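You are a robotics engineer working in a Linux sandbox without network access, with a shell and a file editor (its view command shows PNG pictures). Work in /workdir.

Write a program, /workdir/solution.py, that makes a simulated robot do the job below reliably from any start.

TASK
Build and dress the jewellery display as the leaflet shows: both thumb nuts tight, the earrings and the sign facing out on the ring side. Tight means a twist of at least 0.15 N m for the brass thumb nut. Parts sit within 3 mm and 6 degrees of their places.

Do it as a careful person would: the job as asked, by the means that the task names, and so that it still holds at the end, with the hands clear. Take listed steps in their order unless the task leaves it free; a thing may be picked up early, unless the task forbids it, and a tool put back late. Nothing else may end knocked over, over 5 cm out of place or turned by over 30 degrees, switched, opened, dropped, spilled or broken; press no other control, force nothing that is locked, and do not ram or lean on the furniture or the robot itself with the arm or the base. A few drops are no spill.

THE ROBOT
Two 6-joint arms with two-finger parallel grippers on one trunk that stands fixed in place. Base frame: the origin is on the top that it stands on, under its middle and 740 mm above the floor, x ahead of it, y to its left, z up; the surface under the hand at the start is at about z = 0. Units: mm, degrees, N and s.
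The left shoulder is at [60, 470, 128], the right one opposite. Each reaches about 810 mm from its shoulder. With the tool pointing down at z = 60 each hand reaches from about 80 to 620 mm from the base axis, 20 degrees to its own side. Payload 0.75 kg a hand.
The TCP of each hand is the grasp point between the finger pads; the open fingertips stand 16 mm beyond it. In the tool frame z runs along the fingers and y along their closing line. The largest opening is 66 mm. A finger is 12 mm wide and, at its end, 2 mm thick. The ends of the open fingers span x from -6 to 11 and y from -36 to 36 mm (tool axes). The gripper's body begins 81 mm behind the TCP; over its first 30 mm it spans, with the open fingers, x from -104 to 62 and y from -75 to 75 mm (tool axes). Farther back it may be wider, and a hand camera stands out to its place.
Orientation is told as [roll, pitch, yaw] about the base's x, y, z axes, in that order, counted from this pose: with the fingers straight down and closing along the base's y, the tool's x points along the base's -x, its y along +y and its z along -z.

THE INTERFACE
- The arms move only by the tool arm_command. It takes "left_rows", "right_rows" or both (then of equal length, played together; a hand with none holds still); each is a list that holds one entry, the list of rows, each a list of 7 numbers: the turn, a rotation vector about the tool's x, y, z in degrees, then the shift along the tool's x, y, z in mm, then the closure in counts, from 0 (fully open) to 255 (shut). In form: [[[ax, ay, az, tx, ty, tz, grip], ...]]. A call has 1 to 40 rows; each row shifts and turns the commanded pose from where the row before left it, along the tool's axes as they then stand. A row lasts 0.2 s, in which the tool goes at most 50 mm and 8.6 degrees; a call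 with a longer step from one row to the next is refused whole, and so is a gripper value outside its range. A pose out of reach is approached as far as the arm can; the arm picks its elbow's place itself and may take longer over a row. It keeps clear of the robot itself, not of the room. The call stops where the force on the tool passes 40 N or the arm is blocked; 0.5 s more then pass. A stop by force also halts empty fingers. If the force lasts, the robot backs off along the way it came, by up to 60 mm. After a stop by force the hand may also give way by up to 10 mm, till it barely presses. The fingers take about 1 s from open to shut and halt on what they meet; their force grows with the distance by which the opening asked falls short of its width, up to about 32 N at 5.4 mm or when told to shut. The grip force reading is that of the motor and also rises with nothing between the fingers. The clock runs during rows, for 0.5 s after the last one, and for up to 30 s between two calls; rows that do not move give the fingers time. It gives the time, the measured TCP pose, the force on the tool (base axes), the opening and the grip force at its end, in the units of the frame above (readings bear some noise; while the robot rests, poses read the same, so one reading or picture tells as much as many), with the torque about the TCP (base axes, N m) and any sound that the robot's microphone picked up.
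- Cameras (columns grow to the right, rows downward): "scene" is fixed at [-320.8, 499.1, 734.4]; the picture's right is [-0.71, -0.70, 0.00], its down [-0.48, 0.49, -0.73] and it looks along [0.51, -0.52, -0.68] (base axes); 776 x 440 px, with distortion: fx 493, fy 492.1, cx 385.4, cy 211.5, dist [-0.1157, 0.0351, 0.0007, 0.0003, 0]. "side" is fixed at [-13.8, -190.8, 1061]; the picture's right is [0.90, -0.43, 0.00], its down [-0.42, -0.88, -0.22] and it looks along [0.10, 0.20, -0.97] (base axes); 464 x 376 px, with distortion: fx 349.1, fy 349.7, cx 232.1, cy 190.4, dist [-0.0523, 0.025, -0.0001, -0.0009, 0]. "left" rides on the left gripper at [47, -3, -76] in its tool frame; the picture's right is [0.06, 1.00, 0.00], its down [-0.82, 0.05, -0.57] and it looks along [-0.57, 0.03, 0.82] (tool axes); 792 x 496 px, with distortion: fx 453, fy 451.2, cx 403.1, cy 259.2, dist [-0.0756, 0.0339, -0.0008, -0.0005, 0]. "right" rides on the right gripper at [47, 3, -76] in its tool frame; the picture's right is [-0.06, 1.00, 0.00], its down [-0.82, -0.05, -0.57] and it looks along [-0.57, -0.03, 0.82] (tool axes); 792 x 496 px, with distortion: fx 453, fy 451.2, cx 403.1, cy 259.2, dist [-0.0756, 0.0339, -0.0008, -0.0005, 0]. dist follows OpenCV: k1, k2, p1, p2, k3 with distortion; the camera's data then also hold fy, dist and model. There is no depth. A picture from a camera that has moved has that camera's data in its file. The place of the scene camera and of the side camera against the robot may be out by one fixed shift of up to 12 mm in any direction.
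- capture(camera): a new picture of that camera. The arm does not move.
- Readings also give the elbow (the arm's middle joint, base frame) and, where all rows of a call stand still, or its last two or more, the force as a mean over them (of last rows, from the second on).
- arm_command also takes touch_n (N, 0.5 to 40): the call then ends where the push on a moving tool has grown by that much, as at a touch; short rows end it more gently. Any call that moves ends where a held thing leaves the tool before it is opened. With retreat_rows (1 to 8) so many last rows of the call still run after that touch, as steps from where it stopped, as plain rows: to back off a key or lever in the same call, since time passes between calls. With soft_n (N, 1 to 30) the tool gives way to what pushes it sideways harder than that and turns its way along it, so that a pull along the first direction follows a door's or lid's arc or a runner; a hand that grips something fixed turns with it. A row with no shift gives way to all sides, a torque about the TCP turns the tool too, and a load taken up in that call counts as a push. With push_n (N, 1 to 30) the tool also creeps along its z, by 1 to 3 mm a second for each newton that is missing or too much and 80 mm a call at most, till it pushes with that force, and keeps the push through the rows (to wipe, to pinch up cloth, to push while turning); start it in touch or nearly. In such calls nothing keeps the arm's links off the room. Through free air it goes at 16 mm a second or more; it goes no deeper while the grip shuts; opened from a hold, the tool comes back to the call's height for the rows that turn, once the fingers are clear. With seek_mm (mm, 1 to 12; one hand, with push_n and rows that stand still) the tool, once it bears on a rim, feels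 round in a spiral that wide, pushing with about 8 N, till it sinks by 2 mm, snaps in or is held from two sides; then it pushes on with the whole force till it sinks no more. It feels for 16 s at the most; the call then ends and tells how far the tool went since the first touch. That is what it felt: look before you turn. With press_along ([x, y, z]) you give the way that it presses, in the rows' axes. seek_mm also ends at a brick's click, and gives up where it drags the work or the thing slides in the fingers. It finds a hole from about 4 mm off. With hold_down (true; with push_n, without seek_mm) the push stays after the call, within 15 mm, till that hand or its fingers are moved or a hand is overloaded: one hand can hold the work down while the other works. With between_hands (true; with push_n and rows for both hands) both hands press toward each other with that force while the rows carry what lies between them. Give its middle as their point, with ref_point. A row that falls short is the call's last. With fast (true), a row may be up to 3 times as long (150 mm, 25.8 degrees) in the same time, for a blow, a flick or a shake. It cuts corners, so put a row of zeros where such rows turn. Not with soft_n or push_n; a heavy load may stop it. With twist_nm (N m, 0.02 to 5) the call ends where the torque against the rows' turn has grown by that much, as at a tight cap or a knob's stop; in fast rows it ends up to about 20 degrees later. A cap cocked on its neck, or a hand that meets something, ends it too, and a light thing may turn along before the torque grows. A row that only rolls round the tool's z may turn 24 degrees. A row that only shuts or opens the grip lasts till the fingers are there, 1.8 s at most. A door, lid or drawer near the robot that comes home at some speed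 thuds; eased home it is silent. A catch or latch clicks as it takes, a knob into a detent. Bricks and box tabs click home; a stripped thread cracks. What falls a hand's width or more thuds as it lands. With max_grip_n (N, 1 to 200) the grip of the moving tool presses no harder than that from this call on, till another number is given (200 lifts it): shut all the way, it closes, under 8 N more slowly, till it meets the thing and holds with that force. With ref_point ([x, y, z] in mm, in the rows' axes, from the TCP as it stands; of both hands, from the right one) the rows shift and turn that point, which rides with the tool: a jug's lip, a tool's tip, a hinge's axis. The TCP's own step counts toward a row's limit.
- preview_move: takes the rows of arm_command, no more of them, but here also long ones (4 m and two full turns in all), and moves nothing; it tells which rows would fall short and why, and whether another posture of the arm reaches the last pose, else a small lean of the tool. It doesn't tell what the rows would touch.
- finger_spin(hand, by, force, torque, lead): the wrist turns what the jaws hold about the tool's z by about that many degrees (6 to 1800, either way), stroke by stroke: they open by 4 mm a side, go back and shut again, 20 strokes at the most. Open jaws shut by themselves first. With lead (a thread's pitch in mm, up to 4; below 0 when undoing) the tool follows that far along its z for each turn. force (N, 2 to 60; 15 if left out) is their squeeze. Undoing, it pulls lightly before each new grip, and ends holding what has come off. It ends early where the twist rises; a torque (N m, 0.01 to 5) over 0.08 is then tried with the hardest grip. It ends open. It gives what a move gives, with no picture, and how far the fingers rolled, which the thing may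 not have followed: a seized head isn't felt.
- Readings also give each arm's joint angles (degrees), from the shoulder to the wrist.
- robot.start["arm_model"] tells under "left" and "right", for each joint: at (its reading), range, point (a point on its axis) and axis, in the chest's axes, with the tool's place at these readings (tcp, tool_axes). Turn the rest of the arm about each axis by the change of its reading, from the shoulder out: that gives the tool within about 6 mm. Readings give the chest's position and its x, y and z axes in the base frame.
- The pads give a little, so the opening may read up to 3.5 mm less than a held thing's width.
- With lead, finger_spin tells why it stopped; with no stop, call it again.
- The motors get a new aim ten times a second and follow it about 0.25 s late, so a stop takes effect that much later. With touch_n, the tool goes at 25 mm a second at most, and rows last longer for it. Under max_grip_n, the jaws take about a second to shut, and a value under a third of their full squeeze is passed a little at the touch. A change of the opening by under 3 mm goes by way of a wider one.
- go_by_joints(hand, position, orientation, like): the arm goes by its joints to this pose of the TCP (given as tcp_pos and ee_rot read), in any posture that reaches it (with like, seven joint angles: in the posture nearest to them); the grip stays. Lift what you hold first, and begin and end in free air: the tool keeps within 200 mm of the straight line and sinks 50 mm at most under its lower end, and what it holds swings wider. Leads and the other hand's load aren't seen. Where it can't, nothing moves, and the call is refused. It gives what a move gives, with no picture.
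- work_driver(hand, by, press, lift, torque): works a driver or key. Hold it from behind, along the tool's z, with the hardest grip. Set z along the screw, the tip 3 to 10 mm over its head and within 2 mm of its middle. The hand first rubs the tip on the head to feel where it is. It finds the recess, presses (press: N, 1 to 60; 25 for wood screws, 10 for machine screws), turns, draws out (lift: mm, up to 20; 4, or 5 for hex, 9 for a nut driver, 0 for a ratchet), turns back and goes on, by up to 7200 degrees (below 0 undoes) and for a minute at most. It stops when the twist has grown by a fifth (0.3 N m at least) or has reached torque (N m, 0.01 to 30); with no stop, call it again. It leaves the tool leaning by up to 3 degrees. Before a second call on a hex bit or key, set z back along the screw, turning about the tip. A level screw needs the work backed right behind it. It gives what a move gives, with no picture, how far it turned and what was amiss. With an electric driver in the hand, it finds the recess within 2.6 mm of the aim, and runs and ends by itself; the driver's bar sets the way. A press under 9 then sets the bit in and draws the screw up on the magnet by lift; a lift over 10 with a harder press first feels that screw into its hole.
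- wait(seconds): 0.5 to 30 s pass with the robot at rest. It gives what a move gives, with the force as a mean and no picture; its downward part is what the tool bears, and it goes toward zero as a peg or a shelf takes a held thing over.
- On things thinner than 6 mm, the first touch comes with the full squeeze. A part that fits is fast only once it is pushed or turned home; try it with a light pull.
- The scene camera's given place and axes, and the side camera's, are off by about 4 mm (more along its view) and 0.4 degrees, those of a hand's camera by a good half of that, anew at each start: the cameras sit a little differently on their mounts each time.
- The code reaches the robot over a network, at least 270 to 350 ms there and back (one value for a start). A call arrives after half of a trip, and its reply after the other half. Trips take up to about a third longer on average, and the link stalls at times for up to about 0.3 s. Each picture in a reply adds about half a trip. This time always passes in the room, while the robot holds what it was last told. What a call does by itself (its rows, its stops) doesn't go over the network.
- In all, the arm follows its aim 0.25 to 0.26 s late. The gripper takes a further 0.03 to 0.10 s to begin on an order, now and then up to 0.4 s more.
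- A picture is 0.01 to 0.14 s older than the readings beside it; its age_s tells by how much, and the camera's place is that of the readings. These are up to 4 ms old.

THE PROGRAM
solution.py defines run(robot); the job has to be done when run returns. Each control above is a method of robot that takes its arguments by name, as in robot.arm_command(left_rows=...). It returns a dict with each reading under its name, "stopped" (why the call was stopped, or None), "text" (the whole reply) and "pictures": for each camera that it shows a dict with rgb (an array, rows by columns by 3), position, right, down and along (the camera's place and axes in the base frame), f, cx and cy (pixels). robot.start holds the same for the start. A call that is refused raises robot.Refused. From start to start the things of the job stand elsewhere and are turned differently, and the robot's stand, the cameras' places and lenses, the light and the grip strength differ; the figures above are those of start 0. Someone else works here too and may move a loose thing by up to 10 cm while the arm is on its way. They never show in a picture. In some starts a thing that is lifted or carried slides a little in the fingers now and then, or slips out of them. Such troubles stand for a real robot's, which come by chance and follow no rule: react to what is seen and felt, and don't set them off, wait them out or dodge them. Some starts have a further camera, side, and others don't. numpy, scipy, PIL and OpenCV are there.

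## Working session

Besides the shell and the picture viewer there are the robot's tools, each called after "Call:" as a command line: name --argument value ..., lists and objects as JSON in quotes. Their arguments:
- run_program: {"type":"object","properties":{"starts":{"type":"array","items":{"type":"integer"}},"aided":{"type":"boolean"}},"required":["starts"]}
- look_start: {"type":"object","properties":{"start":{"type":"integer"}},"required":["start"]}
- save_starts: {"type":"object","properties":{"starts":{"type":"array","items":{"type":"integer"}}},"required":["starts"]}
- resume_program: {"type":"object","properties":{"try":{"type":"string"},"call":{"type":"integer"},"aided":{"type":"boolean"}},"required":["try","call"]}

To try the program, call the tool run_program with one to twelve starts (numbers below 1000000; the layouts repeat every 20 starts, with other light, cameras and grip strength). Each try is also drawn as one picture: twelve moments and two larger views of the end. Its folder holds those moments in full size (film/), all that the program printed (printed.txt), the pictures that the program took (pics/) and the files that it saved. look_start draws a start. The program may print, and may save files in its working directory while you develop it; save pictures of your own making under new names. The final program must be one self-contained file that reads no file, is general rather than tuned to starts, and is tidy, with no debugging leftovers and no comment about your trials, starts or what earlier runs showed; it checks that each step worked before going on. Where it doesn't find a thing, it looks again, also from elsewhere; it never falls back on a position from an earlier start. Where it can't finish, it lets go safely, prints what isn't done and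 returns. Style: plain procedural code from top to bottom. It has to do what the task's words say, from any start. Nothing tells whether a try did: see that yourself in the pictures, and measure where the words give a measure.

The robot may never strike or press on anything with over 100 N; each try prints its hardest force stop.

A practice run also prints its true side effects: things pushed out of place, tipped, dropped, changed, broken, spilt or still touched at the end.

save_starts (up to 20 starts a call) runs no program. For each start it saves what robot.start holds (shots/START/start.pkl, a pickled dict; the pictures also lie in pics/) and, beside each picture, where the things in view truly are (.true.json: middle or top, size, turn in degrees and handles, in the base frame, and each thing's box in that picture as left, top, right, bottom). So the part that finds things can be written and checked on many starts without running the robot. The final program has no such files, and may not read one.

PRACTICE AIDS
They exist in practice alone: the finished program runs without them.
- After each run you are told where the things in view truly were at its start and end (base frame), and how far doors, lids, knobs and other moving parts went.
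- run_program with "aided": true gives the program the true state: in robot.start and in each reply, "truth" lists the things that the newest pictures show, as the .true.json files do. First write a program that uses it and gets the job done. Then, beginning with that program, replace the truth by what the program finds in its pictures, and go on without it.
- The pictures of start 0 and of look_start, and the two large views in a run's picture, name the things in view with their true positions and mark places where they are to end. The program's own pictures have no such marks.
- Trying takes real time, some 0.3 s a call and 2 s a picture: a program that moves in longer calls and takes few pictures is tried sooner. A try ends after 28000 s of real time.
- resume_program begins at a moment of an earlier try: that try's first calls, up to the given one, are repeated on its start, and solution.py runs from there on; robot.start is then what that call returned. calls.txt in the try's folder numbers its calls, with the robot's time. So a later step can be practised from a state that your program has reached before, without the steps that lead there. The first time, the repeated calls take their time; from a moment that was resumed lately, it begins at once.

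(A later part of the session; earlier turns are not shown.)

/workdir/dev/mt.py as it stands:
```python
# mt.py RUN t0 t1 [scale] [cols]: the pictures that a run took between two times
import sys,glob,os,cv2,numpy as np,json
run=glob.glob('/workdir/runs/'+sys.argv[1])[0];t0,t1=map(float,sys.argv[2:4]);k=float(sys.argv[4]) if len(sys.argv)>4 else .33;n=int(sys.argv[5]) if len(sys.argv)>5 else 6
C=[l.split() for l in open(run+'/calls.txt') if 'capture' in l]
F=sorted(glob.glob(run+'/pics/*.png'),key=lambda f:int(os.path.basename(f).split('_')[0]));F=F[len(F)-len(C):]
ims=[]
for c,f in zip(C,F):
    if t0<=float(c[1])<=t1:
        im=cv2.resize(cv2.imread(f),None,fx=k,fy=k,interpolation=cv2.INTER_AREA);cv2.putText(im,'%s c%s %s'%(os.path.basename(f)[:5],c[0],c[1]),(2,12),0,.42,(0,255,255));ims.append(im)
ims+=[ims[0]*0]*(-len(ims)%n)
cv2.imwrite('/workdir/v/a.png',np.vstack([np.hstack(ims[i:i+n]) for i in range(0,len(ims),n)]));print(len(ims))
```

```bash
cd /workdir; cat src/h_handle.py
```

```text
# ---------------------------------------------------------------------------
# Picking parts up and setting them in
# ---------------------------------------------------------------------------

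SLIDES = np.array([shift(x, 0, z) @ turn(Y, angle)          # of a part between the pads
                   for x, z, angle in product(range(-12, 13, 4), range(-8, 33, 4), range(-30, 31, 6))])


def shown(thing, pictures, share=0.3):
    return max(support(thing, [picture])[0] for picture in pictures) > share


def follow_slide(things, pictures, hands):
    """Fit anew as if the first thing had slid in the fingers; keep that fit if the pictures bear it out much better."""
    part, borne = things[0], support(things[0], pictures)[0]
    unslid = [(node, node.pose) for node in (*things, *hands, part.on)]
    part.on.pose = PINCH
    sweep(part, pictures, SLIDES[SLIDES[:, 2, 3] < headroom(part)] @ inv(hands[0].taken.grip @ PINCH), 0, 1)
    match(things, pictures, hands)
    if support(part, pictures)[0] > borne + 0.04: log("slide?", part.name, borne, support(part, pictures)[0], to_twist(inv(unslid[-1][1] @ unslid[0][1]) @ part.on.pose @ part.pose))
    if support(part, pictures)[0] < borne + 0.1 or not shown(part, pictures, 0.5):
        for node, pose in unslid:
            node.pose = pose


def measure(hands, things, loose=None):
    """Fit the things to new pictures from these hands; give those, and the map from the room to the first hand."""
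    pictures = [look(hand) for hand in hands]
    told = hands[0].pose
    match(things, pictures, hands, loose)
    if hands[0].held is things[0] and support(things[0], pictures)[0] < 0.75:
        follow_slide(things, pictures, hands)
    log("measure", *[to_twist(inv(tool_pose(h, h.joints)) @ h.pose)[:3] for h in hands], *["| " + " ".join("%s %.2f/%.2f" % (t.kind, *support(t, [p])) for t in things) for p in pictures])
    snapshot("measure", pictures, things)
    return [keep(picture) for picture in pictures], told @ inv(hands[0].pose)


def confirm(things, pictures):
    for thing in things:
        if not shown(thing, pictures):
            raise Trouble("the %s isn't where it was expected" % thing.kind)


def sight_grip(hand, part, grip):
    """Look at a part, or for an edge-on card at its slot; give the tool pose at which this hand has that grip on it."""
    things = carriers(part) if part.kind in CARDS and part.on else [part, *carriers(part)]
    pictures, to_hand = measure([hand], things)
    confirm(things[:1], pictures)
    note_pose(hand, hand.reading)
    return to_hand @ world(place_of(part)) @ grip


def reach_for(part, way):
    """Bring the open fingers round the part; give the tool pose that was aimed at."""
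    hand, grip = way.hand, way.turn @ way.grip
    stand_back(other_hand(hand))
    hand.closure = 0
    travel_to(hand, world(way.seat) @ grip @ shift(z=-standoff(part)))
    goal = sight_grip(hand, part, grip)
    hand.closure = closure_for(way.opening)
    settle(hand, within_reach(hand, goal @ shift(z=22 - standoff(part))), PADS, 2)
    glide(hand, goal, 40)
    for attempt in range(3):
        goal = sight_grip(hand, part, grip)
        log("at grip", to_twist(inv(goal) @ hand.pose))
        if attempt == 2 or np.abs(carry(hand.pose - goal, PADS)).max() < (3 if hand.force[2] > BEARING else 1.3):
            return goal
        settle(hand, goal, PADS, 1.0)


def draw_away(part, way):
    set_fingers(way.hand, closure_for(way.opening))
    glide(way.hand, within_reach(way.hand, way.hand.pose @ shift(z=-standoff(part))), 50)
    set_fingers(way.hand, 0)


def pick_up(part, way):
    hand, goal = way.hand, reach_for(part, way)
    if hand.force[2] > BEARING:
        relax(hand, 0)
    set_fingers(hand, 255)
    log("gripped", part.name, hand.width, DEV.reply[hand.name + "_gripper_force"])
    if not -3.5 < hand.width - HOLDS[part.kind].width < 2:
        set_fingers(hand, closure_for(way.opening))
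        raise Trouble("the fingers didn't close on the %s as they should" % part.kind)
    hand.held, hand.taken = part, way
    part.on, part.pose = hand.pinch, inv(world(hand.pinch)) @ goal @ inv(way.grip)
    square_to_pads(hand)
    glide(hand, shift(z=way.seat.depth + 8) @ hand.pose, 20)
    glide(hand, within_reach(hand, shift(z=20) @ hand.pose), 50)
    log("lifted", hand.width)


def bring_watcher(holder, part, postures):
    """Bring the free hand to where its camera best sees the part and the base or rack; give the hands that look."""
    hand, place = other_hand(holder), world(part)[:3, 3]
    board = min((one for one in JOB.things if one.kind in ("base", "rack")), key=lambda one: gaps_to(one, [place])[0])
    for near in np.array([130, 230, 330]) + 0.9 * part.shape.radius:
        options = viewpoints(hand, [place], (near, near + 130), (35, 75), 12000, postures)[:80]
        if len(options) > 15:
            break
    scores = []
    for joints in options:
        picture = imagined_picture(hand, joints)
        picture.screens += JOB.things + holder.body
        own, rest = (edges_in_view(thing, picture) for thing in (part, board))
        scores.append((own.length @ own.seen) * own.seen.mean() * (0.2 + rest.seen.mean()))
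        if part is holder.held and part.kind in JOB.slots:      # its holder sees it edge-on, so this hand mustn't
            sight = world(picture)[:3, 3] - place
            scores[-1] *= min(0.3, 0.03 + abs(sight @ world(part)[:3, 1]) / norm(sight))
    log("watcher", len(options), max(scores, default=0))
    hand.closure = 0
    for joints in options[np.argsort(-np.array(scores) / (1 + 0.03 * effort(hand, options)))[:4]]:
        route = plan_route(hand, joints, 3)
        if route:
            follow(hand, route)
            return [holder, hand]
    return [holder]


def watch_with_both(part):
    for hand in sorted(JOB.hands, key=lambda one: one.pose[2, 3]):
        bring_watcher(other_hand(hand), part, [other_hand(hand).joints])


def landmarks(seat):
    """The things by which a seat is sighted: those that carry it, and the posts and shelf that stand with it."""
    beneath = carriers(seat)
    return [thing for thing in JOB.things if thing in beneath
            or thing.kind in ("post", "shelf") and JOB.base in beneath and rides_on(thing, JOB.base)]


def tool_over(way, height, stance=np.eye(4)):
    """The tool pose that holds the part at that height over its seat."""
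    return shift(z=height) @ world(way.seat) @ stance @ way.turn @ inv(way.hand.pinch.pose @ way.hand.held.pose)


def entry_stances(part, way):
    """The stances in which a part enters: a card dips one corner into its slot, slides to that end and straightens up.

    It is the corner away from the hand, toward which pressing drives the card, if the arm reaches that far.
    """
    if part.kind not in JOB.slots:
        return [np.eye(4)]
    for corner, _, _ in sorted(HOLDS[part.kind].ends, key=lambda end: -way.grip[:3, 2] @ end):
        stances = [shift(corner + slide * np.sign(corner)) @ turn(Y, np.degrees(rise / corner)) @ shift(-corner)
                   for slide, rise in ((-3, 3.2), (-3, 3.2), (3, 3.2), (2, 2))]
        if joint_margin(way.hand, arm_joints(way.hand, tool_over(way, way.seat.depth + 8, stances[0]))) > 2:
            break
    return stances


def line_up(part, way, hands):
    """Hold the part just over its seat, as the cameras see them; give its stances, its ends and the map to the hand."""
    hand, things, stances = way.hand, [part, *landmarks(way.seat)], None
    for tolerance in 0, 1.2, 1.2, 1.2, 6:
        pictures, to_hand = measure(hands, things)
        confirm([part] + [thing for thing in things if thing.on is None], pictures)
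        stances = stances or entry_stances(part, way)
        ends = carry(hand.pinch.pose @ part.pose, HOLDS[part.kind].ends)
        goal = to_hand @ tool_over(way, way.seat.depth, stances[0])
        log("in hand", to_twist(inv(PINCH) @ hand.pinch.pose @ part.pose @ way.grip @ PINCH), "miss", landing_miss(hand, goal, ends))
        if landing_miss(hand, goal, ends) < tolerance:
            return stances, ends, to_hand
        posture = arm_joints(hand, goal)
        log("able", norm((tool_pose(hand, posture) - goal)[:3, 3]), clearance(hand, posture, hand.width, skip=[part])[0])
        if norm((tool_pose(hand, posture) - goal)[:3, 3]) > 6 or clearance(hand, posture, hand.width, skip=[part]) < -3:
            break
        settle(hand, goal, ends, 0.8, 7)
    raise Trouble("the %s can't be lined up with its place as it is held" % part.kind)


def height_over(seat, part, to_hand):
    return (world(part) - to_hand @ world(seat))[2, 3]


def gauge_height(part, way, hands, to_hand):
    """Ease off a pressed part; give its height over its seat as felt and as seen, and the new map to the hand."""
    log("pressed", to_twist(inv(to_hand @ world(way.seat) @ way.turn) @ world(part)), way.hand.force)
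    felt = height_over(way.seat, part, to_hand)
    relax(way.hand)
    _, to_hand = measure(hands, [part, *landmarks(way.seat)])
    log("seen", to_twist(inv(world(way.seat) @ way.turn) @ world(part)), way.hand.force)
    note_pose(way.hand, way.hand.reading)
    return felt, height_over(way.seat, part, to_hand), to_hand


def start_on_thread(nut, way, hands, felt, seen, to_hand):
    """While the nut seems to stand on its stud's tip, stir it toward the stud's middle; give its height at the end.

    It isn't lifted for this: had its thread taken after all, the post would come up with it.
    """
    for _ in range(3):
        if (felt + 2 * seen) / 3 < 0.95:
            break
        glide(way.hand, to_hand @ tool_over(way, 3), 5)
        glide(way.hand, to_hand @ tool_over(way, -5), 1.2, 3.5)
        felt, seen, to_hand = gauge_height(nut, way, hands, to_hand)
    return min(felt, seen)


def press_home(part, way, hands):
    """Lower the part into its seat and press it, wiggling it if it catches; if it stays out, lift it and try again."""
    hand, seat = way.hand, way.seat
    for _ in range(5):
        stances, ends, to_hand = line_up(part, way, hands)
        lower(hand, to_hand @ tool_over(way, seat.depth - 4, stances[0]), ends)
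        log("entered", to_twist(inv(to_hand @ world(seat) @ way.turn) @ world(part)), hand.force)
        for sunk, stance in zip((5.5, 6.5, 10), stances[1:]):
            glide(hand, to_hand @ tool_over(way, seat.depth - sunk, stance), 8)
            log("slid", to_twist(inv(to_hand @ world(seat) @ way.turn) @ world(part)), hand.force)
        for aim, caught in (max(seat.depth - 9, -6), max(seat.depth - 4, 1.2)), (-6, 2.2):
            glide(hand, to_hand @ tool_over(way, aim), 15)
            if height_over(seat, part, to_hand) > caught:
                log("caught", to_twist(inv(to_hand @ world(seat) @ way.turn) @ world(part)), hand.force)
                glide(hand, to_hand @ tool_over(way, aim + 1), 1.2, 4)
            if height_over(seat, part, to_hand) > seat.depth - 3:
                break
        felt, seen, to_hand = gauge_height(part, way, hands, to_hand)
        height = start_on_thread(part, way, hands, felt, seen, to_hand) if part.kind == "nut" and seat.depth else seen
        if height < min(2.1 + seat.depth / 5, 6):
            return
        glide(hand, shift(z=seat.depth + 10 - height) @ hand.pose, 20)
    raise Trouble("the %s doesn't go into its place" % part.kind)


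def let_go(part, way):
    way.hand.held = None
    part.on, part.pose = (way.seat, np.eye(4)) if way.seat.on else (None, way.seat.pose)
    draw_away(part, way)


def sits_right(part, pictures):
    log("placed", part.name, to_twist(part.pose))
    log_truth(part)
    x, y, height = part.pose[:3, 3]
    upright = lean(part.pose) < (11 if part.kind in CARDS else 6)
    return shown(part, pictures, 0.5) and upright and norm([x, y, max(height, 0)]) < 4.5


def check_seating(part, hands):
    """See that a part sits as it should. If these hands' cameras don't show that, look again from elsewhere."""
    seat, things = part.on, [part, *landmarks(part.on)]
    if sits_right(part, measure(hands, things, part)[0]):
        return
    watch_with_both(part)
    pictures, _ = measure(JOB.hands, things, part)
    if not shown(part, pictures):
        lose(part)
        raise Trouble("the %s isn't in its place" % part.kind)
    if not sits_right(part, pictures):
        attach(part, make_seat(seat.on, seat.pose @ part.pose, seat.depth))
        raise Trouble("the %s doesn't sit right" % part.kind)


def set_in(part, way):
    hand, seat = way.hand, way.seat
    travel_to(hand, tool_over(way, seat.depth + (40 if part.kind == "post" else 22)))     # a post can slide far
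    leaving = within_reach(hand, tool_over(way, 0) @ shift(z=[0, -standoff(part)]))
    hands = bring_watcher(hand, part, [hand.joints, *arm_joints(hand, leaving)])
    press_home(part, way, hands)
    let_go(part, way)
    if rides_on(part, JOB.base):
        check_seating(part, hands)


def set_down(part, way):
    """Let a part go on the table or just over a seat, without lining it up by sight."""
    travel_to(way.hand, tool_over(way, way.seat.depth + 22))
    glide(way.hand, within_reach(way.hand, tool_over(way, 1.8 * way.seat.depth)), 15)
    let_go(part, way)


def put_back(hand):
    """Lift a held part out of whatever it may stick in, and return it to where it was taken."""
    part, way = hand.held, hand.taken
    try:
        glide(hand, within_reach(hand, shift(z=30) @ hand.pose), 25)
        set_in(part, way)
    except Trouble:
        if hand.held:
            set_down(part, way)


def move_part(part, moves):
    for taking, leaving in moves:
        log("PLAN", part.name, taking.hand.name, taking.cost, leaving.cost, 180 - lean(taking.grip), "relay" * (leaving is not moves[-1][1]))
        pick_up(part, taking)
        set_in(part, leaving)


def drag_clear(shelf):
    """With the shut fingertips on its top, slide the shelf along the table to where there is room to grip it."""
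    pulls = carry(turn(Z, range(0, 360, 15)), [[length, 0, 0] for length in range(0, 61, 10)])
    skins = carry(shelf.pose, shelf.shape.points[::4]) + pulls[:, :, None]
    room = np.min([gaps_to(thing, skins).min(2) for thing in others_than(shelf)], 0)
    unblocked = np.minimum.accumulate(room, 1) > room[0, 0] - 1
    pull = pulls[unblocked][np.argmax((room.clip(max=52) - 0.1 * norm(pulls, axis=2))[unblocked])]
    way = easiest_way(make_thing(shelf.name, "shelf top", shelf.pose, shape=shelf.shape))
    hand, way.opening = way.hand, 0
    pressing = shift(z=-11) @ reach_for(shelf, way)
    for pose in pressing, shift(*pull) @ pressing:
        command(hand, ramp(hand, hand.target, arm_joints(hand, pose), 0.06))
        log("dragged", pull, hand.force, to_twist(inv(pose) @ hand.pose))
    shelf.pose = shift(*pull) @ shelf.pose
    relax(hand)
    draw_away(shelf, way)


def stand_upright(card):
    """With loose fingers, tip a card back so that its foot slides to the slot's front wall, then raise it against that.

    From anywhere else in the slot it would sag forward under its earrings.
    """
    way = easiest_way(card)
    way.opening = 50
    goal = reach_for(card, way)
    set_fingers(way.hand, closure_for(5))
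    for backward in (7.8, -2):
        glide(way.hand, shift(*backward * world(card.on)[:3, 1]) @ goal, 6)
        log("led", backward, (way.hand.pose - goal)[:3, 3] @ world(card.on)[:3, :3], way.hand.width, way.hand.force)
    draw_away(card, way)


# ---------------------------------------------------------------------------
# Tightening a nut
# ---------------------------------------------------------------------------

PITCH, NUT_OPENING = 1.0, 46.0
STROKES, STROKE = 7, 305.0              # these bring a nut down to just short of the shelf
TIGHT, TWIST_AIM = 0.15, 0.195          # N m


def roll(hand, angle, step):
    """Turn the wrist alone by that angle, in steps of that size; give the torque against a clockwise turn."""
    send(hand, np.linspace(hand.target, hand.target + [0, 0, 0, 0, 0, angle], int(abs(angle) / step) + 2)[1:])
    return -hand.torque @ hand.reading[:3, 2]


def nearest_hand(thing):
    return min(JOB.hands, key=lambda hand: norm(hand.shoulder - world(thing)[:3, 3]))


def draw_near(post):
    """If the wrist couldn't stand upright over a post, as turning its nut needs, pull the base nearer by that post."""
    hand, base = nearest_hand(post), JOB.base
    ways = (np.array([hand.shoulder, base.pose[:3, 3]]) - world(post)[:3, 3]) * [[1, 1, 0], [-1, -1, 0]]
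    course = [0.7, 0.3] / norm(ways, axis=1) @ ways         # partly lengthways, so that the base turns little
    pulls = [shift(*length * course / norm(course)) for length in (38, 28, 18)]
    pulls = [pull for pull in pulls if all(gaps_to(thing, carry(pull @ base.pose, base.shape.points)).min() > 15
                                           for thing in others_than(base))]
    slant = 180 - lean(within_reach(hand, world(post) @ shift(z=NUT_START) @ grip_on("nut")))
    log("slant", slant, len(pulls))
    if slant > 5 and pulls:
        way = easiest_way(post)
        reach_for(post, way)
        set_fingers(way.hand, 255)
        glide(way.hand, pulls[0] @ way.hand.pose, 12)
        log("pulled", pulls[0][:2, 3], way.hand.force, way.hand.width)
        base.pose = pulls[0] @ base.pose
        relax(way.hand)
        draw_away(post, way)
        take_stock()
        watch_with_both(post)
        check_seating(post, JOB.hands)


def nut_grip(hand, nut, off_axis):
    """The grip from above for the start of a stroke, with the nut that far from the wrist's axis."""
    grip = shift(z=3) @ grip_on("nut") @ shift(PINCH[0, 3] - off_axis)
    return turn(Z, arm_joints(hand, within_reach(hand, world(nut.on) @ grip))[5] + STROKE / 2) @ grip


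def come_down_on(hand, nut):
    grip = nut_grip(hand, nut, 0)
    hand.closure = closure_for(NUT_OPENING)
    travel_to(hand, world(nut.on) @ grip @ shift(z=-standoff(nut)))
    glide(hand, within_reach(hand, sight_grip(hand, nut, grip) @ shift(z=-12)), 30)


def lift_off(hand, height):
    set_fingers(hand, closure_for(NUT_OPENING))
    glide(hand, within_reach(hand, hand.pose @ shift(z=-height)), 40)


def grip_anew(hand, nut, off_axis):
    """Open the fingers, turn the wrist back, centre the fingers on the nut and shut them."""
    if hand.width < HOLDS["nut"].width - 3:
        lift_off(hand, standoff(nut))
        come_down_on(hand, nut)
    elif hand.closure == 255:
        lift_off(hand, 12)
        roll(hand, -STROKE / 2 - hand.target[5], 23)
    goal = within_reach(hand, sight_grip(hand, nut, nut_grip(hand, nut, off_axis)))
    glide(hand, goal, 20)
    log("at nut", to_twist(inv(goal) @ hand.pose), 180 - lean(goal))
    if np.abs(carry(inv(goal) @ hand.pose, PADS) - PADS).max() > 1.8:
        settle(hand, goal, PADS, 1.3)
    set_fingers(hand, 255)
    relax(hand, 0)


def draw_tight(hand, friction):
    """Turn the nut on in small steps; give the most twist that it took, beyond that of its free run."""
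    twists, most = [0, 0], 0
    while most < TWIST_AIM and len(twists) < 30 and hand.width > HOLDS["nut"].width - 3:
        twists.append(roll(hand, 3, 2) - friction)
        most = max(most, np.mean(twists[-3:]))
    log("twists", friction, twists, most, hand.width)
    return most


def tighten(nut, free_run):
    """Run the nut down its stud with strokes of the wrist, noting the twist of each in the list; then draw it tight."""
    hand = nearest_hand(nut)
    stand_back(other_hand(hand))
    come_down_on(hand, nut)
    while len(free_run) < STROKES:
        grip_anew(hand, nut, 1.5)
        free_run.append(roll(hand, STROKE, 12))
        nut.on.pose = nut.on.pose @ shift(z=-STROKE / 360 * PITCH)
        log("stroke", hand.joints[5], free_run[-1], hand.width, nut.on.pose[2, 3], hand.force)
    most = 0
    for _ in range(6):
        grip_anew(hand, nut, 2.8)
        most = max(most, draw_tight(hand, np.median(free_run)))
        if most > TIGHT + 0.02:
            break
    lift_off(hand, standoff(nut))
    log_truth(nut)
    if most < TIGHT:
        raise Trouble("a nut doesn't come tight")
```

```bash
cd /workdir; cat src/f_find.py src/g_grips.py
```

```text
# ---------------------------------------------------------------------------
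# Finding the parts
# ---------------------------------------------------------------------------

# How unsure the twist is of a thing on the table, of a card in its slot, of a hand, and of what it holds.
ON_TABLE = [4, 4, 0.1, 0.05, 0.05, 4]
IN_SLOT = [0.5, 0.5, 0.1, 1.5, 0.1, 0.5]
OF_HAND = [1.2, 1.2, 1.2, 0.25, 0.25, 0.25]
IN_HAND = [2.5, 0.4, 2.5, 0.7, 4, 0.7]
FLAT_IN_HAND = [2.5, 0.02, 2.5, 0.1, 4, 0.1]
IN_SEAT = [0.4, 0.4, 0.2, 0.2, 0.2, 0.2]
JUST_SET = [1, 1, 3, 2, 2, 2]

LOOSE_KINDS = ["rack", "shelf", "post", "post", "cone", "cone", "cone", "nut", "nut"] + RINGS
LEANS = shift(z=5) @ turn(X, np.array([0.0, -5.5, 5.5])) @ shift(z=-5)          # of a card in its slot
LYING = {"cone": shift(-20, 0, 15.2) @ turn(Y, 102), "post": shift(-50, 0, 10) @ turn(Y, 90)}
EARRING_SPOTS = list(product((-13.5, -8.5, 8.5, 13.5), [-4.5], (23, 26, 29)))
ENOUGH_CREDIT = 0.21


def resting_poses(thing):
    """The ways in which a thing may rest on the table. One that was found before may have toppled since."""
    angles = {"shelf": range(0, 180, 6), "rack": range(0, 180, 10), "post": range(0, 90, 30)}.get(thing.kind, [0])
    if thing.kind in LYING and thing.pose is not None:
        return np.concatenate([turn(Z, angles), turn(Z, range(0, 360, 15)) @ LYING[thing.kind]])
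    return turn(Z, angles)


def search_step(thing):
    return 10 if thing.shape.radius > 80 else 4 if thing.shape.radius > 25 else 3


def square_to_pads(hand):
    """A held part lies flat between the pads: it can only have slid along them or swung about the pinch."""
    part, grip = hand.held, hand.taken.grip
    slide = to_twist(inv(PINCH) @ hand.pinch.pose @ part.pose @ grip @ PINCH) * [1, 0, 1, 0, 1, 0]
    hand.pinch.pose, part.pose = PINCH, from_twist(slide) @ inv(grip @ PINCH)


def freedom(thing):
    """The node that a fit may move to match the thing, and how far. A seated thing is first put in its place."""
    for hand in JOB.hands:
        if thing is hand.held:
            square_to_pads(hand)
            return hand.pinch, FLAT_IN_HAND if thing.kind in CARDS else IN_HAND
    if thing.on is None:
        return thing, (np.reshape(ON_TABLE, (2, 3)) @ thing.pose[:3, :3] ** 2).ravel()
    thing.pose = np.eye(4)
    return thing, IN_SLOT if thing.kind in JOB.slots else IN_SEAT


def match(things, pictures, hands=(), loose=None):
    """Fit the things to the pictures, along with the hands on which these ride."""
    free = [(node, JUST_SET if node is loose else spread) for node, spread in map(freedom, things)]
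    for thing, (node, _) in zip(things, free):
        if thing.kind in CARDS and node is thing and thing.on:
            sweep(thing, pictures, LEANS, 0, 1)
    fit(things, pictures, free + [(hand, OF_HAND) for hand in hands], (24, 12, 6, 3) if hands else (14, 7, 3))


def others_than(thing):
    return [other for other in JOB.things if not rides_on(other, thing)]


def lookalikes(thing):
    """Poses that are hard to tell from each other: the shelf slid lengthways, a lying post end for end."""
    if thing.kind == "shelf":
        return list(thing.pose @ shift(np.arange(-42, 43, 3)))
    if thing.kind == "post" and toppled(thing):
        return [thing.pose, thing.pose @ shift(z=POST_BODY) @ turn(X, 180)]
    return []


def home_in(thing, pictures):
    step = search_step(thing)
    sweep(thing, pictures, spun(thing.pose, [-3, -1, 1, 3]), 6 * step, step / 3, others_than(thing))
    match([thing], pictures)
    if lookalikes(thing):
        sweep(thing, pictures, lookalikes(thing), 1, 1)
        match([thing], pictures)


def credit(thing, pictures):
    """How well the two best pictures show the thing's edges and colours where it is thought to be, from 0 to 1."""
    scores, hollow = [0.0], []
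    ground = list(COLOURS).index("walnut" if footing(thing)[0, 2] > BASE_TOP else "table")
    for picture in pictures:
        if edge_candidates(thing, picture, 3).share > 0.4:
            seen = make_thing(thing.name, thing.kind, world(thing))
            fit([seen], [picture], [(seen, OF_HAND)], (6, 3))
            scores.append(support(seen, [picture])[0] * contrast_scores(seen, [picture], np.zeros((1, 3)), 1.6)[0])
            middle = to_pixels(picture, carry(seen.pose, [[seen.shape.middle]]))[0]
            glare = sample(picture.rgb, middle).max() > 240
            hollow.append(sample(colour_map(picture, ground), middle)[0, 0] > 128 and not glare)
    log("credit", thing.name, world(thing)[:2, 3], sorted(scores), np.mean(hollow) if hollow else -1)
    if not hollow or (np.mean(hollow) > 0.3) != (thing.kind in RINGS):
        return 0.0
    return np.mean(sorted(scores)[-2:])


def search(thing, pictures, spots):
    """Put the thing at its likeliest place among the spots, away from the other things; tell if it is there."""
    poses, step, votes = resting_poses(thing), search_step(thing), np.zeros(len(spots))
    for picture in pictures:
        pixels, seen = to_pixels(picture, spots[None])
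        nearby = cv2.dilate(colour_map(picture, thing.shape.colour[0]), np.ones((51, 51), np.uint8))
        votes += (seen * sample(blind_map(picture), pixels) * ((sample(nearby, pixels) > 128) - 0.4))[0]
    tiles = np.unique(np.round(spots[votes > 0, :2] / (14 * step)), axis=0) * 14 * step
    guesses = [make_thing(thing.name, thing.kind, None) for _ in tiles]
    for guess, tile in zip(guesses, tiles):
        guess.score = sweep(guess, pictures, shift(*tile, spots[0, 2] - 10) @ poses, 7 * step, step, JOB.things)
    for guess in sorted(guesses, key=lambda one: -one.score)[:8]:
        home_in(guess, pictures)
        room = min(gaps_to(other, footing(guess))[0] for other in JOB.things)
        if room > 5 and credit(guess, pictures) > ENOUGH_CREDIT:
            thing.pose, thing.on = guess.pose, None
            return True
    return False


def first_pictures():
    pictures = [make_picture(data, table_tint(data["rgb"]), camera_pose(data))
                for data in JOB.robot.start["pictures"].values()]
    for picture in pictures:
        picture.screens = JOB.hands[0].body + JOB.hands[1].body
    return pictures


def find_leaflet(pictures):
    """Search the far half of the table for the leaflet's stand, which the arms must keep clear of."""
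    sweep(JOB.leaflet, pictures, [shift(530, 0)], 180, 8)
    fit([JOB.leaflet], pictures, [(JOB.leaflet, [10, 10, 0.1, 0.1, 0.1, 2])], (24, 10, 3))
    log("leaflet", to_twist(JOB.leaflet.pose))


def fill_rack(rack, pictures):
    """Tell which way the rack faces. The cards in it get their true names when their earrings are looked at."""
    fillings = [[make_thing(kind, kind, LEANS[int(kind in CARDS)], make_seat(rack, way @ shift(*slot, 8), 10))
                 for kind, slot in zip(["sign"] + CARDS, RACK_SLOTS)] for way in turn(Z, [0, 180])]
    scores = [sum(contrast_scores(card, pictures, np.zeros((1, 3)), 1.6)[0] for card in cards) for cards in fillings]
    log("rack", scores)
    sign, *cards = fillings[np.argmax(scores)]
    JOB.things += [sign, *cards]
    JOB.slots = {"sign": [sign.on], **{card.kind: [card.on for card in cards] for card in cards}}


def earrings_in_view(card, picture):
    """The pixels of some spots on a card's earrings, and how squarely the picture shows each (0 if not at all)."""
    spots, eye = carry(world(card), EARRING_SPOTS), world(picture)[:3, 3]
    pixels, seen = to_pixels(picture, spots)
    for other in picture.screens:
        if other is not card:
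            seen &= ~hidden_by(other, eye, spots, 1.5)
    return pixels, seen * ((spots - eye) @ world(card)[:3, 1] / norm(spots - eye, axis=1)).clip(min=0)


def stones_of(cards, pictures):
    """The stone of each card, by the colour of its earrings; None if the pictures leave a doubt."""
    votes = np.zeros((len(cards), len(CARDS)))
    for (row, card), picture in product(zip(votes, cards), pictures):
        pixels, weights = earrings_in_view(card, picture)
        row += [sample(colour_map(picture, list(COLOURS).index(stone)), pixels[None])[0] @ weights / 255
                for stone in CARDS]
    *_, (second, _), (best, order) = sorted((votes[:, order].trace(), order) for order in permutations(range(3)))
    log("stones", votes.ravel(), best - second)
    return [CARDS[k] for k in order] if best - second > 1.5 else None


def recheck(pictures):
    """Follow the things on the table to where the pictures show them; the parts that they don't show are missing."""
    for thing in [one for one in JOB.things if one.on is None and one.kind in ("base", "rack", *HOLDS)]:
        if thing.shape.radius > 80:             # shifted lengthways, a long thing would still half match its old place
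            sweep(thing, pictures, spun(thing.pose, range(-42, 43, 6)), 110, 10, others_than(thing))
            home_in(thing, pictures)
        match([thing], pictures)
        log("recheck", thing.name, to_twist(world(thing)))
        if thing.kind in HOLDS and credit(thing, pictures) < ENOUGH_CREDIT:
            lose(thing)


def take_stock():
    """Survey the table till all things are found, where they were or elsewhere. A lost part may lie on the base."""
    pictures = survey(TABLE_SPOTS)
    find_leaflet(pictures)
    recheck(pictures)
    base_spots = carry(JOB.base.pose, list(product(range(-125, 126, 25), range(-50, 51, 25), [BASE_TOP + 10])))
    for attempt, spots in enumerate([TABLE_SPOTS, TABLE_SPOTS, RIM_SPOTS, TABLE_SPOTS]):
        pictures += survey(spots) if attempt else []
        for thing in list(JOB.missing):
            if search(thing, pictures, spots) or thing.pose is not None and search(thing, pictures, base_spots):
                JOB.missing.remove(thing)
                JOB.things.append(thing)
                if thing.kind == "rack":
                    fill_rack(thing, pictures)
        snapshot("found", pictures)
        if not JOB.missing:
            return
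    raise Trouble("not found: " + ", ".join(thing.kind for thing in JOB.missing))


# ---------------------------------------------------------------------------
# Choosing grips
# ---------------------------------------------------------------------------

def make_hold(width, height, symmetry, half=0):
    """A part's width between the fingers, the height of the pinch, the turn that leaves it alike, its half length."""
    return Record(width=width, height=height, turns=turn(Z, np.arange(0.0, 360, symmetry)),
                  sides=(0, 180) if symmetry == 360 else (0,), ends=[[-half, 0, 0], [half, 0, 0]])


HOLDS = {
    "cone": make_hold(16, 22, 15), "sign": make_hold(3, 33, 360, 35), "post": make_hold(20, 55, 90, 10),
    "shelf": make_hold(36, 6.5, 180, 112), "shelf top": make_hold(0, 22, 15), "nut": make_hold(25, 7.5, 15),
    **{stone: make_hold(24.6, 5, 15) for stone in RINGS}, **{stone: make_hold(1.6, 55, 360, 23) for stone in CARDS},
}
PADS = [PINCH[:3, 3]]


def grip_on(kind, side=0, tilt=0):
    """A tool pose, in a part's frame, by which the part can be held. A slanting tool takes the sign near its corner."""
    aside = np.interp(tilt, [-30, -18, 18, 30], [-1, 0, 0, 1]) if kind == "sign" else 0
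    return turn(Z, side) @ shift(22 * aside, 0, HOLDS[kind].height + 3 * abs(aside)) @ turn(Y, tilt) @ DOWN @ inv(PINCH)


def headroom(part):
    """How far a part reaches above the spot at which it is pinched."""
    return part.shape.corners[:, 2].max() - HOLDS[part.kind].height


def standoff(part):
    """How far the tool backs off till the fingers are clear of the part."""
    return headroom(part) + 35 + 25 * (part.kind in RINGS)


def carriers(node):
    return [thing for thing in JOB.things if rides_on(node.on, thing)]


def toppled(part):
    return lean(world(part)) > 45


def place_of(part):
    return part.on or make_seat(None, part.pose, 0)


def best_way(hand, grip, part, seat):
    """How awkward it is to take or leave a part at a seat with this grip, with the best turn and opening for it."""
    hold, way = HOLDS[part.kind], Record(hand=hand, grip=grip, seat=seat, cost=np.inf)
    poses = world(seat) @ hold.turns @ grip
    joints = arm_joints(hand, np.array([poses, shift(z=seat.depth + 8) @ poses,
                                        within_reach(hand, poses @ shift(z=-standoff(part)))]))
    margin = joint_margin(hand, joints).min(0)
    able = np.flatnonzero((margin > 2) & (np.ptp(joints, axis=0).max(1) < 50))
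    for spare in (24, 10) if len(able) else ():
        opening, posture = hold.width + spare, joints[0, able]
        room = clearance(hand, posture, opening, skip=[part, *carriers(seat)], floor=-20).clip(0.1, 30)
        gaps = clearance(hand, joints[:, able].reshape(-1, 6), opening, skip=[part]).reshape(3, -1).min(0)
        costs = 40 / margin[able] + 60 / room + 120 / spare + (posture[:, 3] / 50) ** 2
        costs += sum(20 * np.exp(-(norm(posture - mishap, axis=1) / 45) ** 2) for mishap in hand.mishaps)
        costs[(gaps <= 0) | (room < 1.5)] = np.inf
        if costs.min() < way.cost:
            way.cost, way.turn, way.opening = costs.min(), hold.turns[able[costs.argmin()]], opening
    way.cost += ((180 - lean(grip)) / 20) ** 2
    return way


def ways_at(part, seat):
    tilts = range(30, 103, 6) if toppled(part) else range(-48, 49, 3 if part.kind == "sign" else 6)
    return [best_way(hand, grip_on(part.kind, side, tilt), part, seat)
            for hand, side, tilt in product(JOB.hands, HOLDS[part.kind].sides, tilts)]


def easiest_way(part):
    way = min(ways_at(part, place_of(part)), key=lambda one: one.cost)
    if way.cost == np.inf:
        raise Trouble("no hand reaches the %s" % part.kind)
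    return way


def cost_of(moves):
    return sum(way.cost for move in moves for way in move)


def best_move(takings, leavings):
    return min(zip(takings, leavings), key=lambda move: cost_of([move]))


def stations(part):
    """Free seats where a part can be left for a new grip: slots for cards, else open spots of the table."""
    if part.kind in JOB.slots:
        free = [slot for slot in JOB.slots[part.kind] if all(
            thing is part or norm((world(thing) - world(slot))[:3, 3]) > 4 for thing in JOB.things)]
        return [make_seat(slot.on, slot.pose @ turn(Z, angle), slot.depth) for slot in free for angle in (0, 180)]
    ends = np.linspace(*part.shape.corners[[0, -1]] * [0, 0, 1] if toppled(part) else HOLDS[part.kind].ends, 7)
    stance = turn(Z, 180) @ LYING[part.kind] if toppled(part) else turn(Z, heading(JOB.base.pose))
    poses = shift(*TABLE_SPOTS[:, :2].T) @ stance
    room = np.min([gaps_to(thing, carry(poses, ends)).min(1) for thing in JOB.things if thing is not part], 0)
    costs = norm(TABLE_SPOTS[:, :2] - [220, 0], axis=1) - 4 * room.clip(max=70)
    return [make_seat(None, poses[k], 0) for k in np.argsort(costs) if room[k] > 40][:24:3]


def move_aside(part, spots):
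    """The easiest move that brings the part to one of the spots."""
    takings = ways_at(part, place_of(part))
    return min((best_move(takings, ways_at(part, spot)) for spot in spots), key=lambda move: cost_of([move]))


def plan_moves(part, seat):
    """The easiest moves, each a way to take the part and a way to leave it, that bring it to the seat."""
    takings, leavings = ways_at(part, place_of(part)), ways_at(part, seat)
    plans = [[best_move(takings, leavings)]]
    if cost_of(plans[0]) > 70:
        stops = [ways_at(part, station) for station in stations(part)]
        for between in *permutations(stops, 1), *permutations(stops, 2):
            plans.append(list(map(best_move, [takings, *between], [*between, leavings])))
    return min(plans, key=cost_of)
```

```bash
cd /workdir; grep capture runs/047_start3024/calls.txt | awk '$2>1130 && $2<1500' | awk '{printf "%s:%s ", $1,$2}'; echo; python3 dev/mt.py 047_start3024 1030 1260 .3 7; ls runs/047_start3024/film
```

```text
523:1135.9 525:1156.0 527:1160.1 529:1164.5 531:1167.8 533:1173.4 535:1177.7 537:1180.8 539:1186.0 541:1189.7 544:1198.0 546:1200.7 548:1203.8 550:1206.8 552:1211.0 554:1219.2 556:1222.3 558:1226.3 560:1230.1 563:1245.3 566:1249.9 569:1255.3 571:1258.3 578:1280.4 579:1280.9 582:1287.8 583:1288.3 588:1300.4 589:1300.9 591:1305.3 592:1305.8 598:1320.0 599:1320.5 603:1327.3 604:1327.8 609:1343.7 610:1344.2 615:1359.2 616:1359.7 621:1374.4 622:1374.9 624:1378.3 625:1378.8 628:1385.6 629:1386.1 632:1392.9 633:1393.3 638:1407.2 639:1407.6 643:1420.8 644:1421.2 648:1432.8 649:1433.3 653:1445.1 654:1445.6 658:1453.9 659:1454.4 662:1468.1 664:1471.3 673:1492.2 
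42
00_0s.png
01_70s.png
02_110s.png
03_179s.png
04_321s.png
05_510s.png
06_711s.png
07_972s.png
08_1219s.png
09_1509s.png
10_1767s.png
11_2189s.png
```

View /workdir/v/a.png

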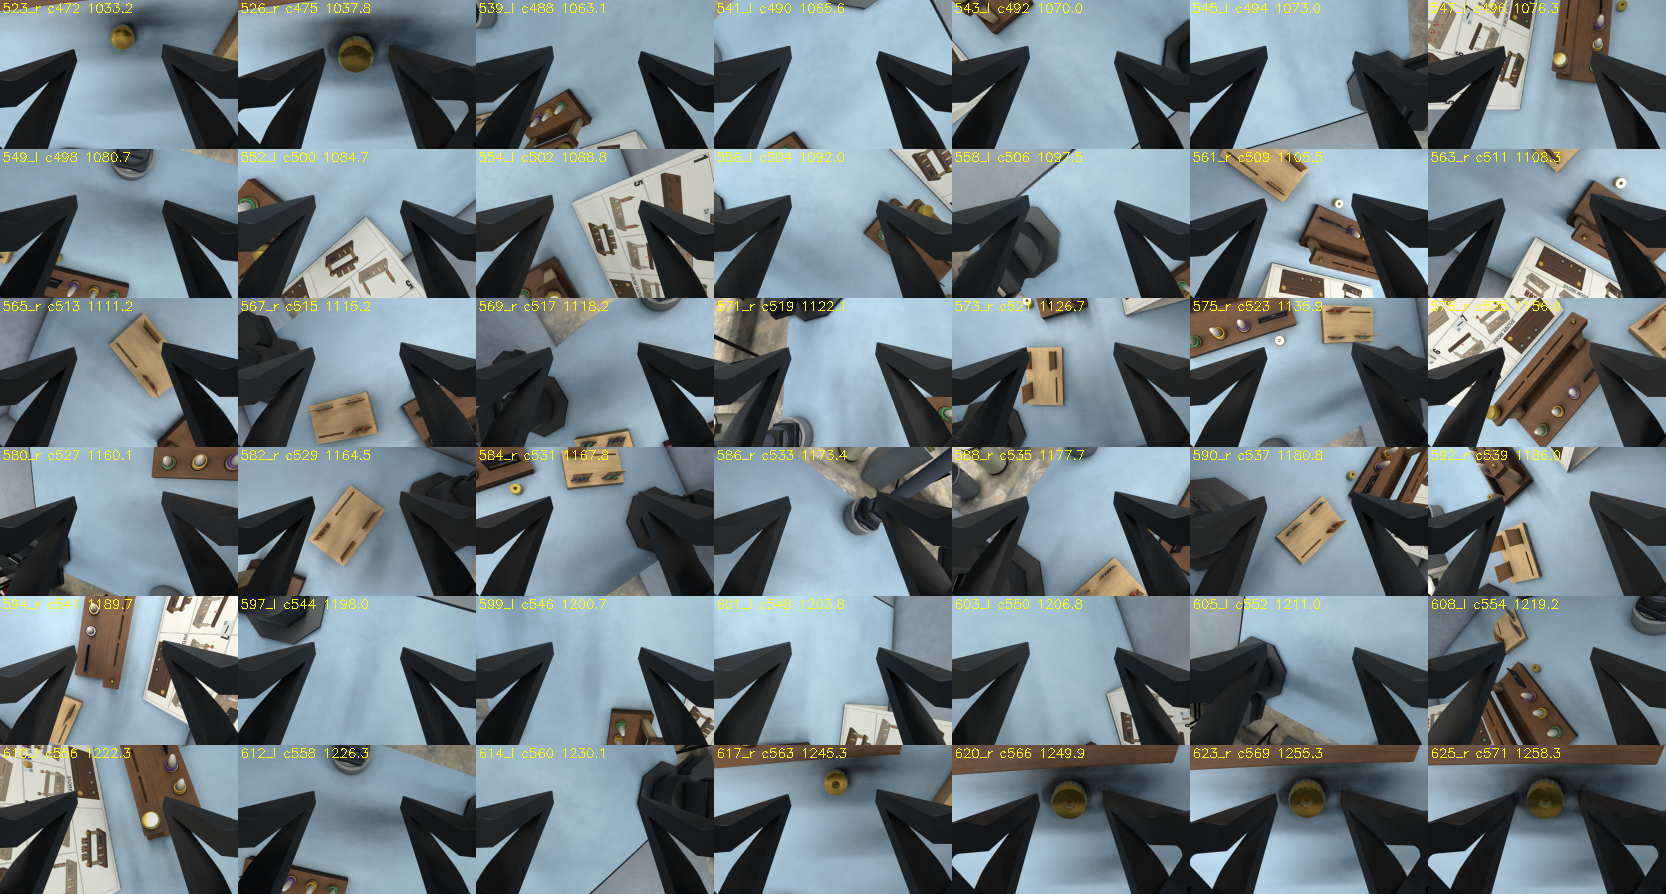

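```bash
cd /workdir; cat src/b_model.py
```

```text
# ---------------------------------------------------------------------------
# Shapes: each is a set of convex solids, with its origin under its middle
# ---------------------------------------------------------------------------

# Colours as they differ from the table's: the ranges of hue, of saturation and of log brightness.
COLOURS = {
    "table": (-180, 180, 0.0, 0.05, -1.0, 1.0),
    "walnut": (-45, -15, 0.08, 1.2, -4.0, -0.6),
    "beech": (-58, -51, 0.34, 0.58, -1.6, 0.4),
    "white": (-56, -40, 0.14, 0.28, -2.3, 1.0),
    "brass": (-80, -65, 0.38, 1.5, -1.8, 0.5),
    "kraft": (-48, -43, 0.48, 0.9, -1.6, -0.4),
    "black": (-180, 180, 0.0, 0.3, -5.0, -1.25),
    "jade": (-160, -112, 0.25, 2.0, -2.5, 0.2),
    "amber": (-85, -52, 0.25, 3.0, -2.0, 0.6),
    "amethyst": (15, 85, 0.2, 2.0, -3.0, 0.0),
    "turquoise": (168, 200, 0.3, 2.0, -2.0, 0.2),
    "carnelian": (-28, 0, 0.55, 2.5, -3.0, -0.3),
    "lapis": (92, 125, 0.35, 2.0, -3.0, -0.2),
}


def block(xs, ys, zs):
    return np.array(list(product(xs, ys, zs)), float)


def circle(radius, z, x=0.0, y=0.0):
    angles = np.arange(32) * np.pi / 16
    radius = radius * 1.002
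    return np.c_[x + radius * np.cos(angles), y + radius * np.sin(angles), np.full(32, z)]


def lathe(*profile):
    return np.vstack([circle(radius, z) for radius, z in profile])


def oblong(length, width, z, x=0.0, y=0.0):
    return np.array([[x + i * length / 2, y + j * width / 2, z] for i, j in ((1, -1), (1, 1), (-1, 1), (-1, -1))])


def make_shape(solids, mouths=(), step=2.0):
    """Points along the edges of the solids (colour, corners) and round their holes, at the foot of the chamfer."""
    edges, hulls, boxes = [], [], []
    for colour, corners in solids:
        hull = ConvexHull(corners)
        hulls.append(np.unique(hull.equations.round(4), axis=0))
        boxes.append((corners.min(0), corners.max(0)))
        for face, neighbours in enumerate(hull.neighbors):
            for k, other in enumerate(neighbours):
                one, two = hull.equations[face, :3], hull.equations[other, :3]
                if face < other and one @ two < 0.9999:
                    a, b = corners[np.delete(hull.simplices[face], k)]
                    edges.append((a, b, (one, two), one + two, 0.25 * (one + two), one @ two < 0.5, colour))
    up = np.array([0.0, 0.0, 1.0])
    for loop in mouths:
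        for a, b in zip(loop, np.roll(loop, -1, 0)):
            inward = np.cross(up, b - a) / norm(b - a)
            edges.append((a, b, (up + inward, up + inward), inward, 1.6 * up, True, solids[0][0]))
    rows = []
    for a, b, faces, outward, proud, sharp, colour in edges:
        count = max(1, round(norm(b - a) / step))
        rows += [(a + (b - a) * (k + 0.5) / count, (b - a) / count, faces, outward, proud,
                  sharp, list(COLOURS).index(colour)) for k in range(count)]
    points, along, faces, outward, proud, sharp, colour = map(np.array, zip(*rows))
    low, high = points.min(0), points.max(0)
    return Record(points=points, along=along, faces=faces, outward=outward, probes=points + proud, sharp=sharp,
                  colour=colour, hulls=hulls, boxes=np.array(boxes), middle=(low + high) / 2,
                  radius=norm(high - low) / 2, corners=np.vstack([corners for _, corners in solids]))


def finger_shape(side):
    """One finger, with y counted from its tip's inner face."""
    wedge = np.array([[8.4, 0, 16], [-1.3, 0, 16], [8.4, 2.35, 16], [-1.3, 2.35, 16],
                      [16.7, 4.15, -25], [-16.2, 4.15, -25], [16.7, 19.6, -25], [-16.2, 19.6, -25]])
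    knuckle = np.array([[x, y, z] for y in (5, 27) for x, z in
                        ((14, -22), (23, -33), (28, -44), (28, -75), (-31, -75), (-31, -38), (-25, -22))], float)
    return [make_shape([("black", corners * [1, side, 1])]) for corners in (wedge, knuckle)]


BASE_TOP = 26.0
HOLES = [(-100, -34), (-45, -34), (10, -34)]
SIGN_SLOT = (82, -34)
SOCKETS = [(-112, 36), (112, 36)]
CARD_SLOTS = [-56, 0, 56]
POST_BODY, NUT_START = 95.0, 117.0             # heights on a post: its shoulder, and a nut as it starts
RINGS = ["jade", "amber", "amethyst"]           # from left to right, as the leaflet shows them
CARDS = ["turquoise", "carnelian", "lapis"]
RACK_SLOTS = [(37, 35), (37, -35), (-48, 35), (-48, -35)]       # the first is the sign's
EAR_DROP = lathe((1.8, -9.6), (5.1, -7), (7, -2.5), (7, 2.5), (5.1, 7), (1.8, 9.6))[::4] * [1, 0.3, 1]

SHAPES = {
    "base": make_shape([("walnut", block((-135, 135), (-62, 62), (3, BASE_TOP)))],
                       [circle(13.3, 24.7, *at) for at in HOLES] + [oblong(70.8, 3.6, 24.8, *SIGN_SLOT)]
                       + [oblong(20.6, 20.6, 24.7, *at) for at in SOCKETS], step=4),
    "shelf": make_shape([("walnut", block((-130, 130), (-18, 18), (0, 16)))],
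                        [circle(3.7, 14.7, x) for x, _ in SOCKETS] + [oblong(47, 2.4, 14.7, x) for x in CARD_SLOTS],
                        step=3),
    "cone": make_shape([("beech", lathe((13, 0), (13, 12))),
                        ("white", lathe((7.9, 12), (7.9, 36), (4.5, 52), (2, 54.6)))]),
    "post": make_shape([("beech", block((-10, 10), (-10, 10), (0, POST_BODY))),
                        ("brass", lathe((3, POST_BODY), (3, 117.8), (1.9, 119)))], step=2.5),
    "nut": make_shape([("brass", lathe((11.05, 0), (12.5, 3.7), (12.5, 13.8), (10.3, 16.8))),
                       ("brass", lathe((10.3, 16.8), (10.5, 16.9)))]),
    "sign": make_shape([("black", block((-35, 35), (-1.5, 1.5), (0, 46)))]),
    "rack": make_shape([("beech", block((-82, 82), (-52, 52), (0, 18)))], step=4),
    "leaflet": make_shape([("white", np.array([[x, y, z] for y in (-210, 210)
                                               for x, z in ((0, 0), (155, 240), (185, 0))], float))], step=6),
    "pole": make_shape([("black", lathe((56, 0), (56, 110))), ("black", lathe((30, 110), (30, 700)))], step=100),
    "arm foot": make_shape([("black", lathe((105, 0), (105, 14))), ("black", lathe((75, 14), (75, 150)))], step=100),
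    "gripper": make_shape([("black", block((-30, 22), (-75, 75), (-100, -76))),
                           ("black", block((-113, 0), (-22, 22), (-137, -93))),
                           ("black", block((-35, 35), (-40, 40), (-220, -100)))], step=20),
    **{stone: make_shape([(stone, lathe((11.4, 0), (12.3, 2.5), (12.3, 6.5), (11.4, 9)))], [circle(9.4, 8.8)])
       for stone in RINGS},
    **{stone: make_shape([("kraft", block((-23, 23), (-0.8, 0.8), (0, 66)))]
                         + [(stone, EAR_DROP + [x, -2.8, 26.2]) for x in (-11, 11)]) for stone in CARDS},
}
```

```bash
cd /workdir; python3 dev/mt.py 047_start3024 1400 1480 .4 5; cp v/a.png v/b.png; python3 - <<'E'
import cv2,glob,numpy as np
run='/workdir/runs/047_start3024/pics/'
def g(n): return cv2.imread(glob.glob(run+'%d_*.png'%n)[0])
L=[(523,410,120),(526,395,180),(617,405,120),(620,390,180),(561,495,180),(563,640,110),(575,300,140),(584,135,140),(608,360,240),(547,645,30),(590,540,95),(610,500,250)]
ims=[]
for n,x,y in L:
    im=cv2.copyMakeBorder(g(n),80,80,80,80,0);r=75 if n in(526,620) else 50
    ims.append(cv2.resize(im[y+80-r:y+80+r,x+80-r:x+80+r],(240,240),interpolation=cv2.INTER_CUBIC))
cv2.imwrite('/workdir/v/a.png',np.vstack([np.hstack(ims[:6]),np.hstack(ims[6:])]))
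E
```

```text
15
```

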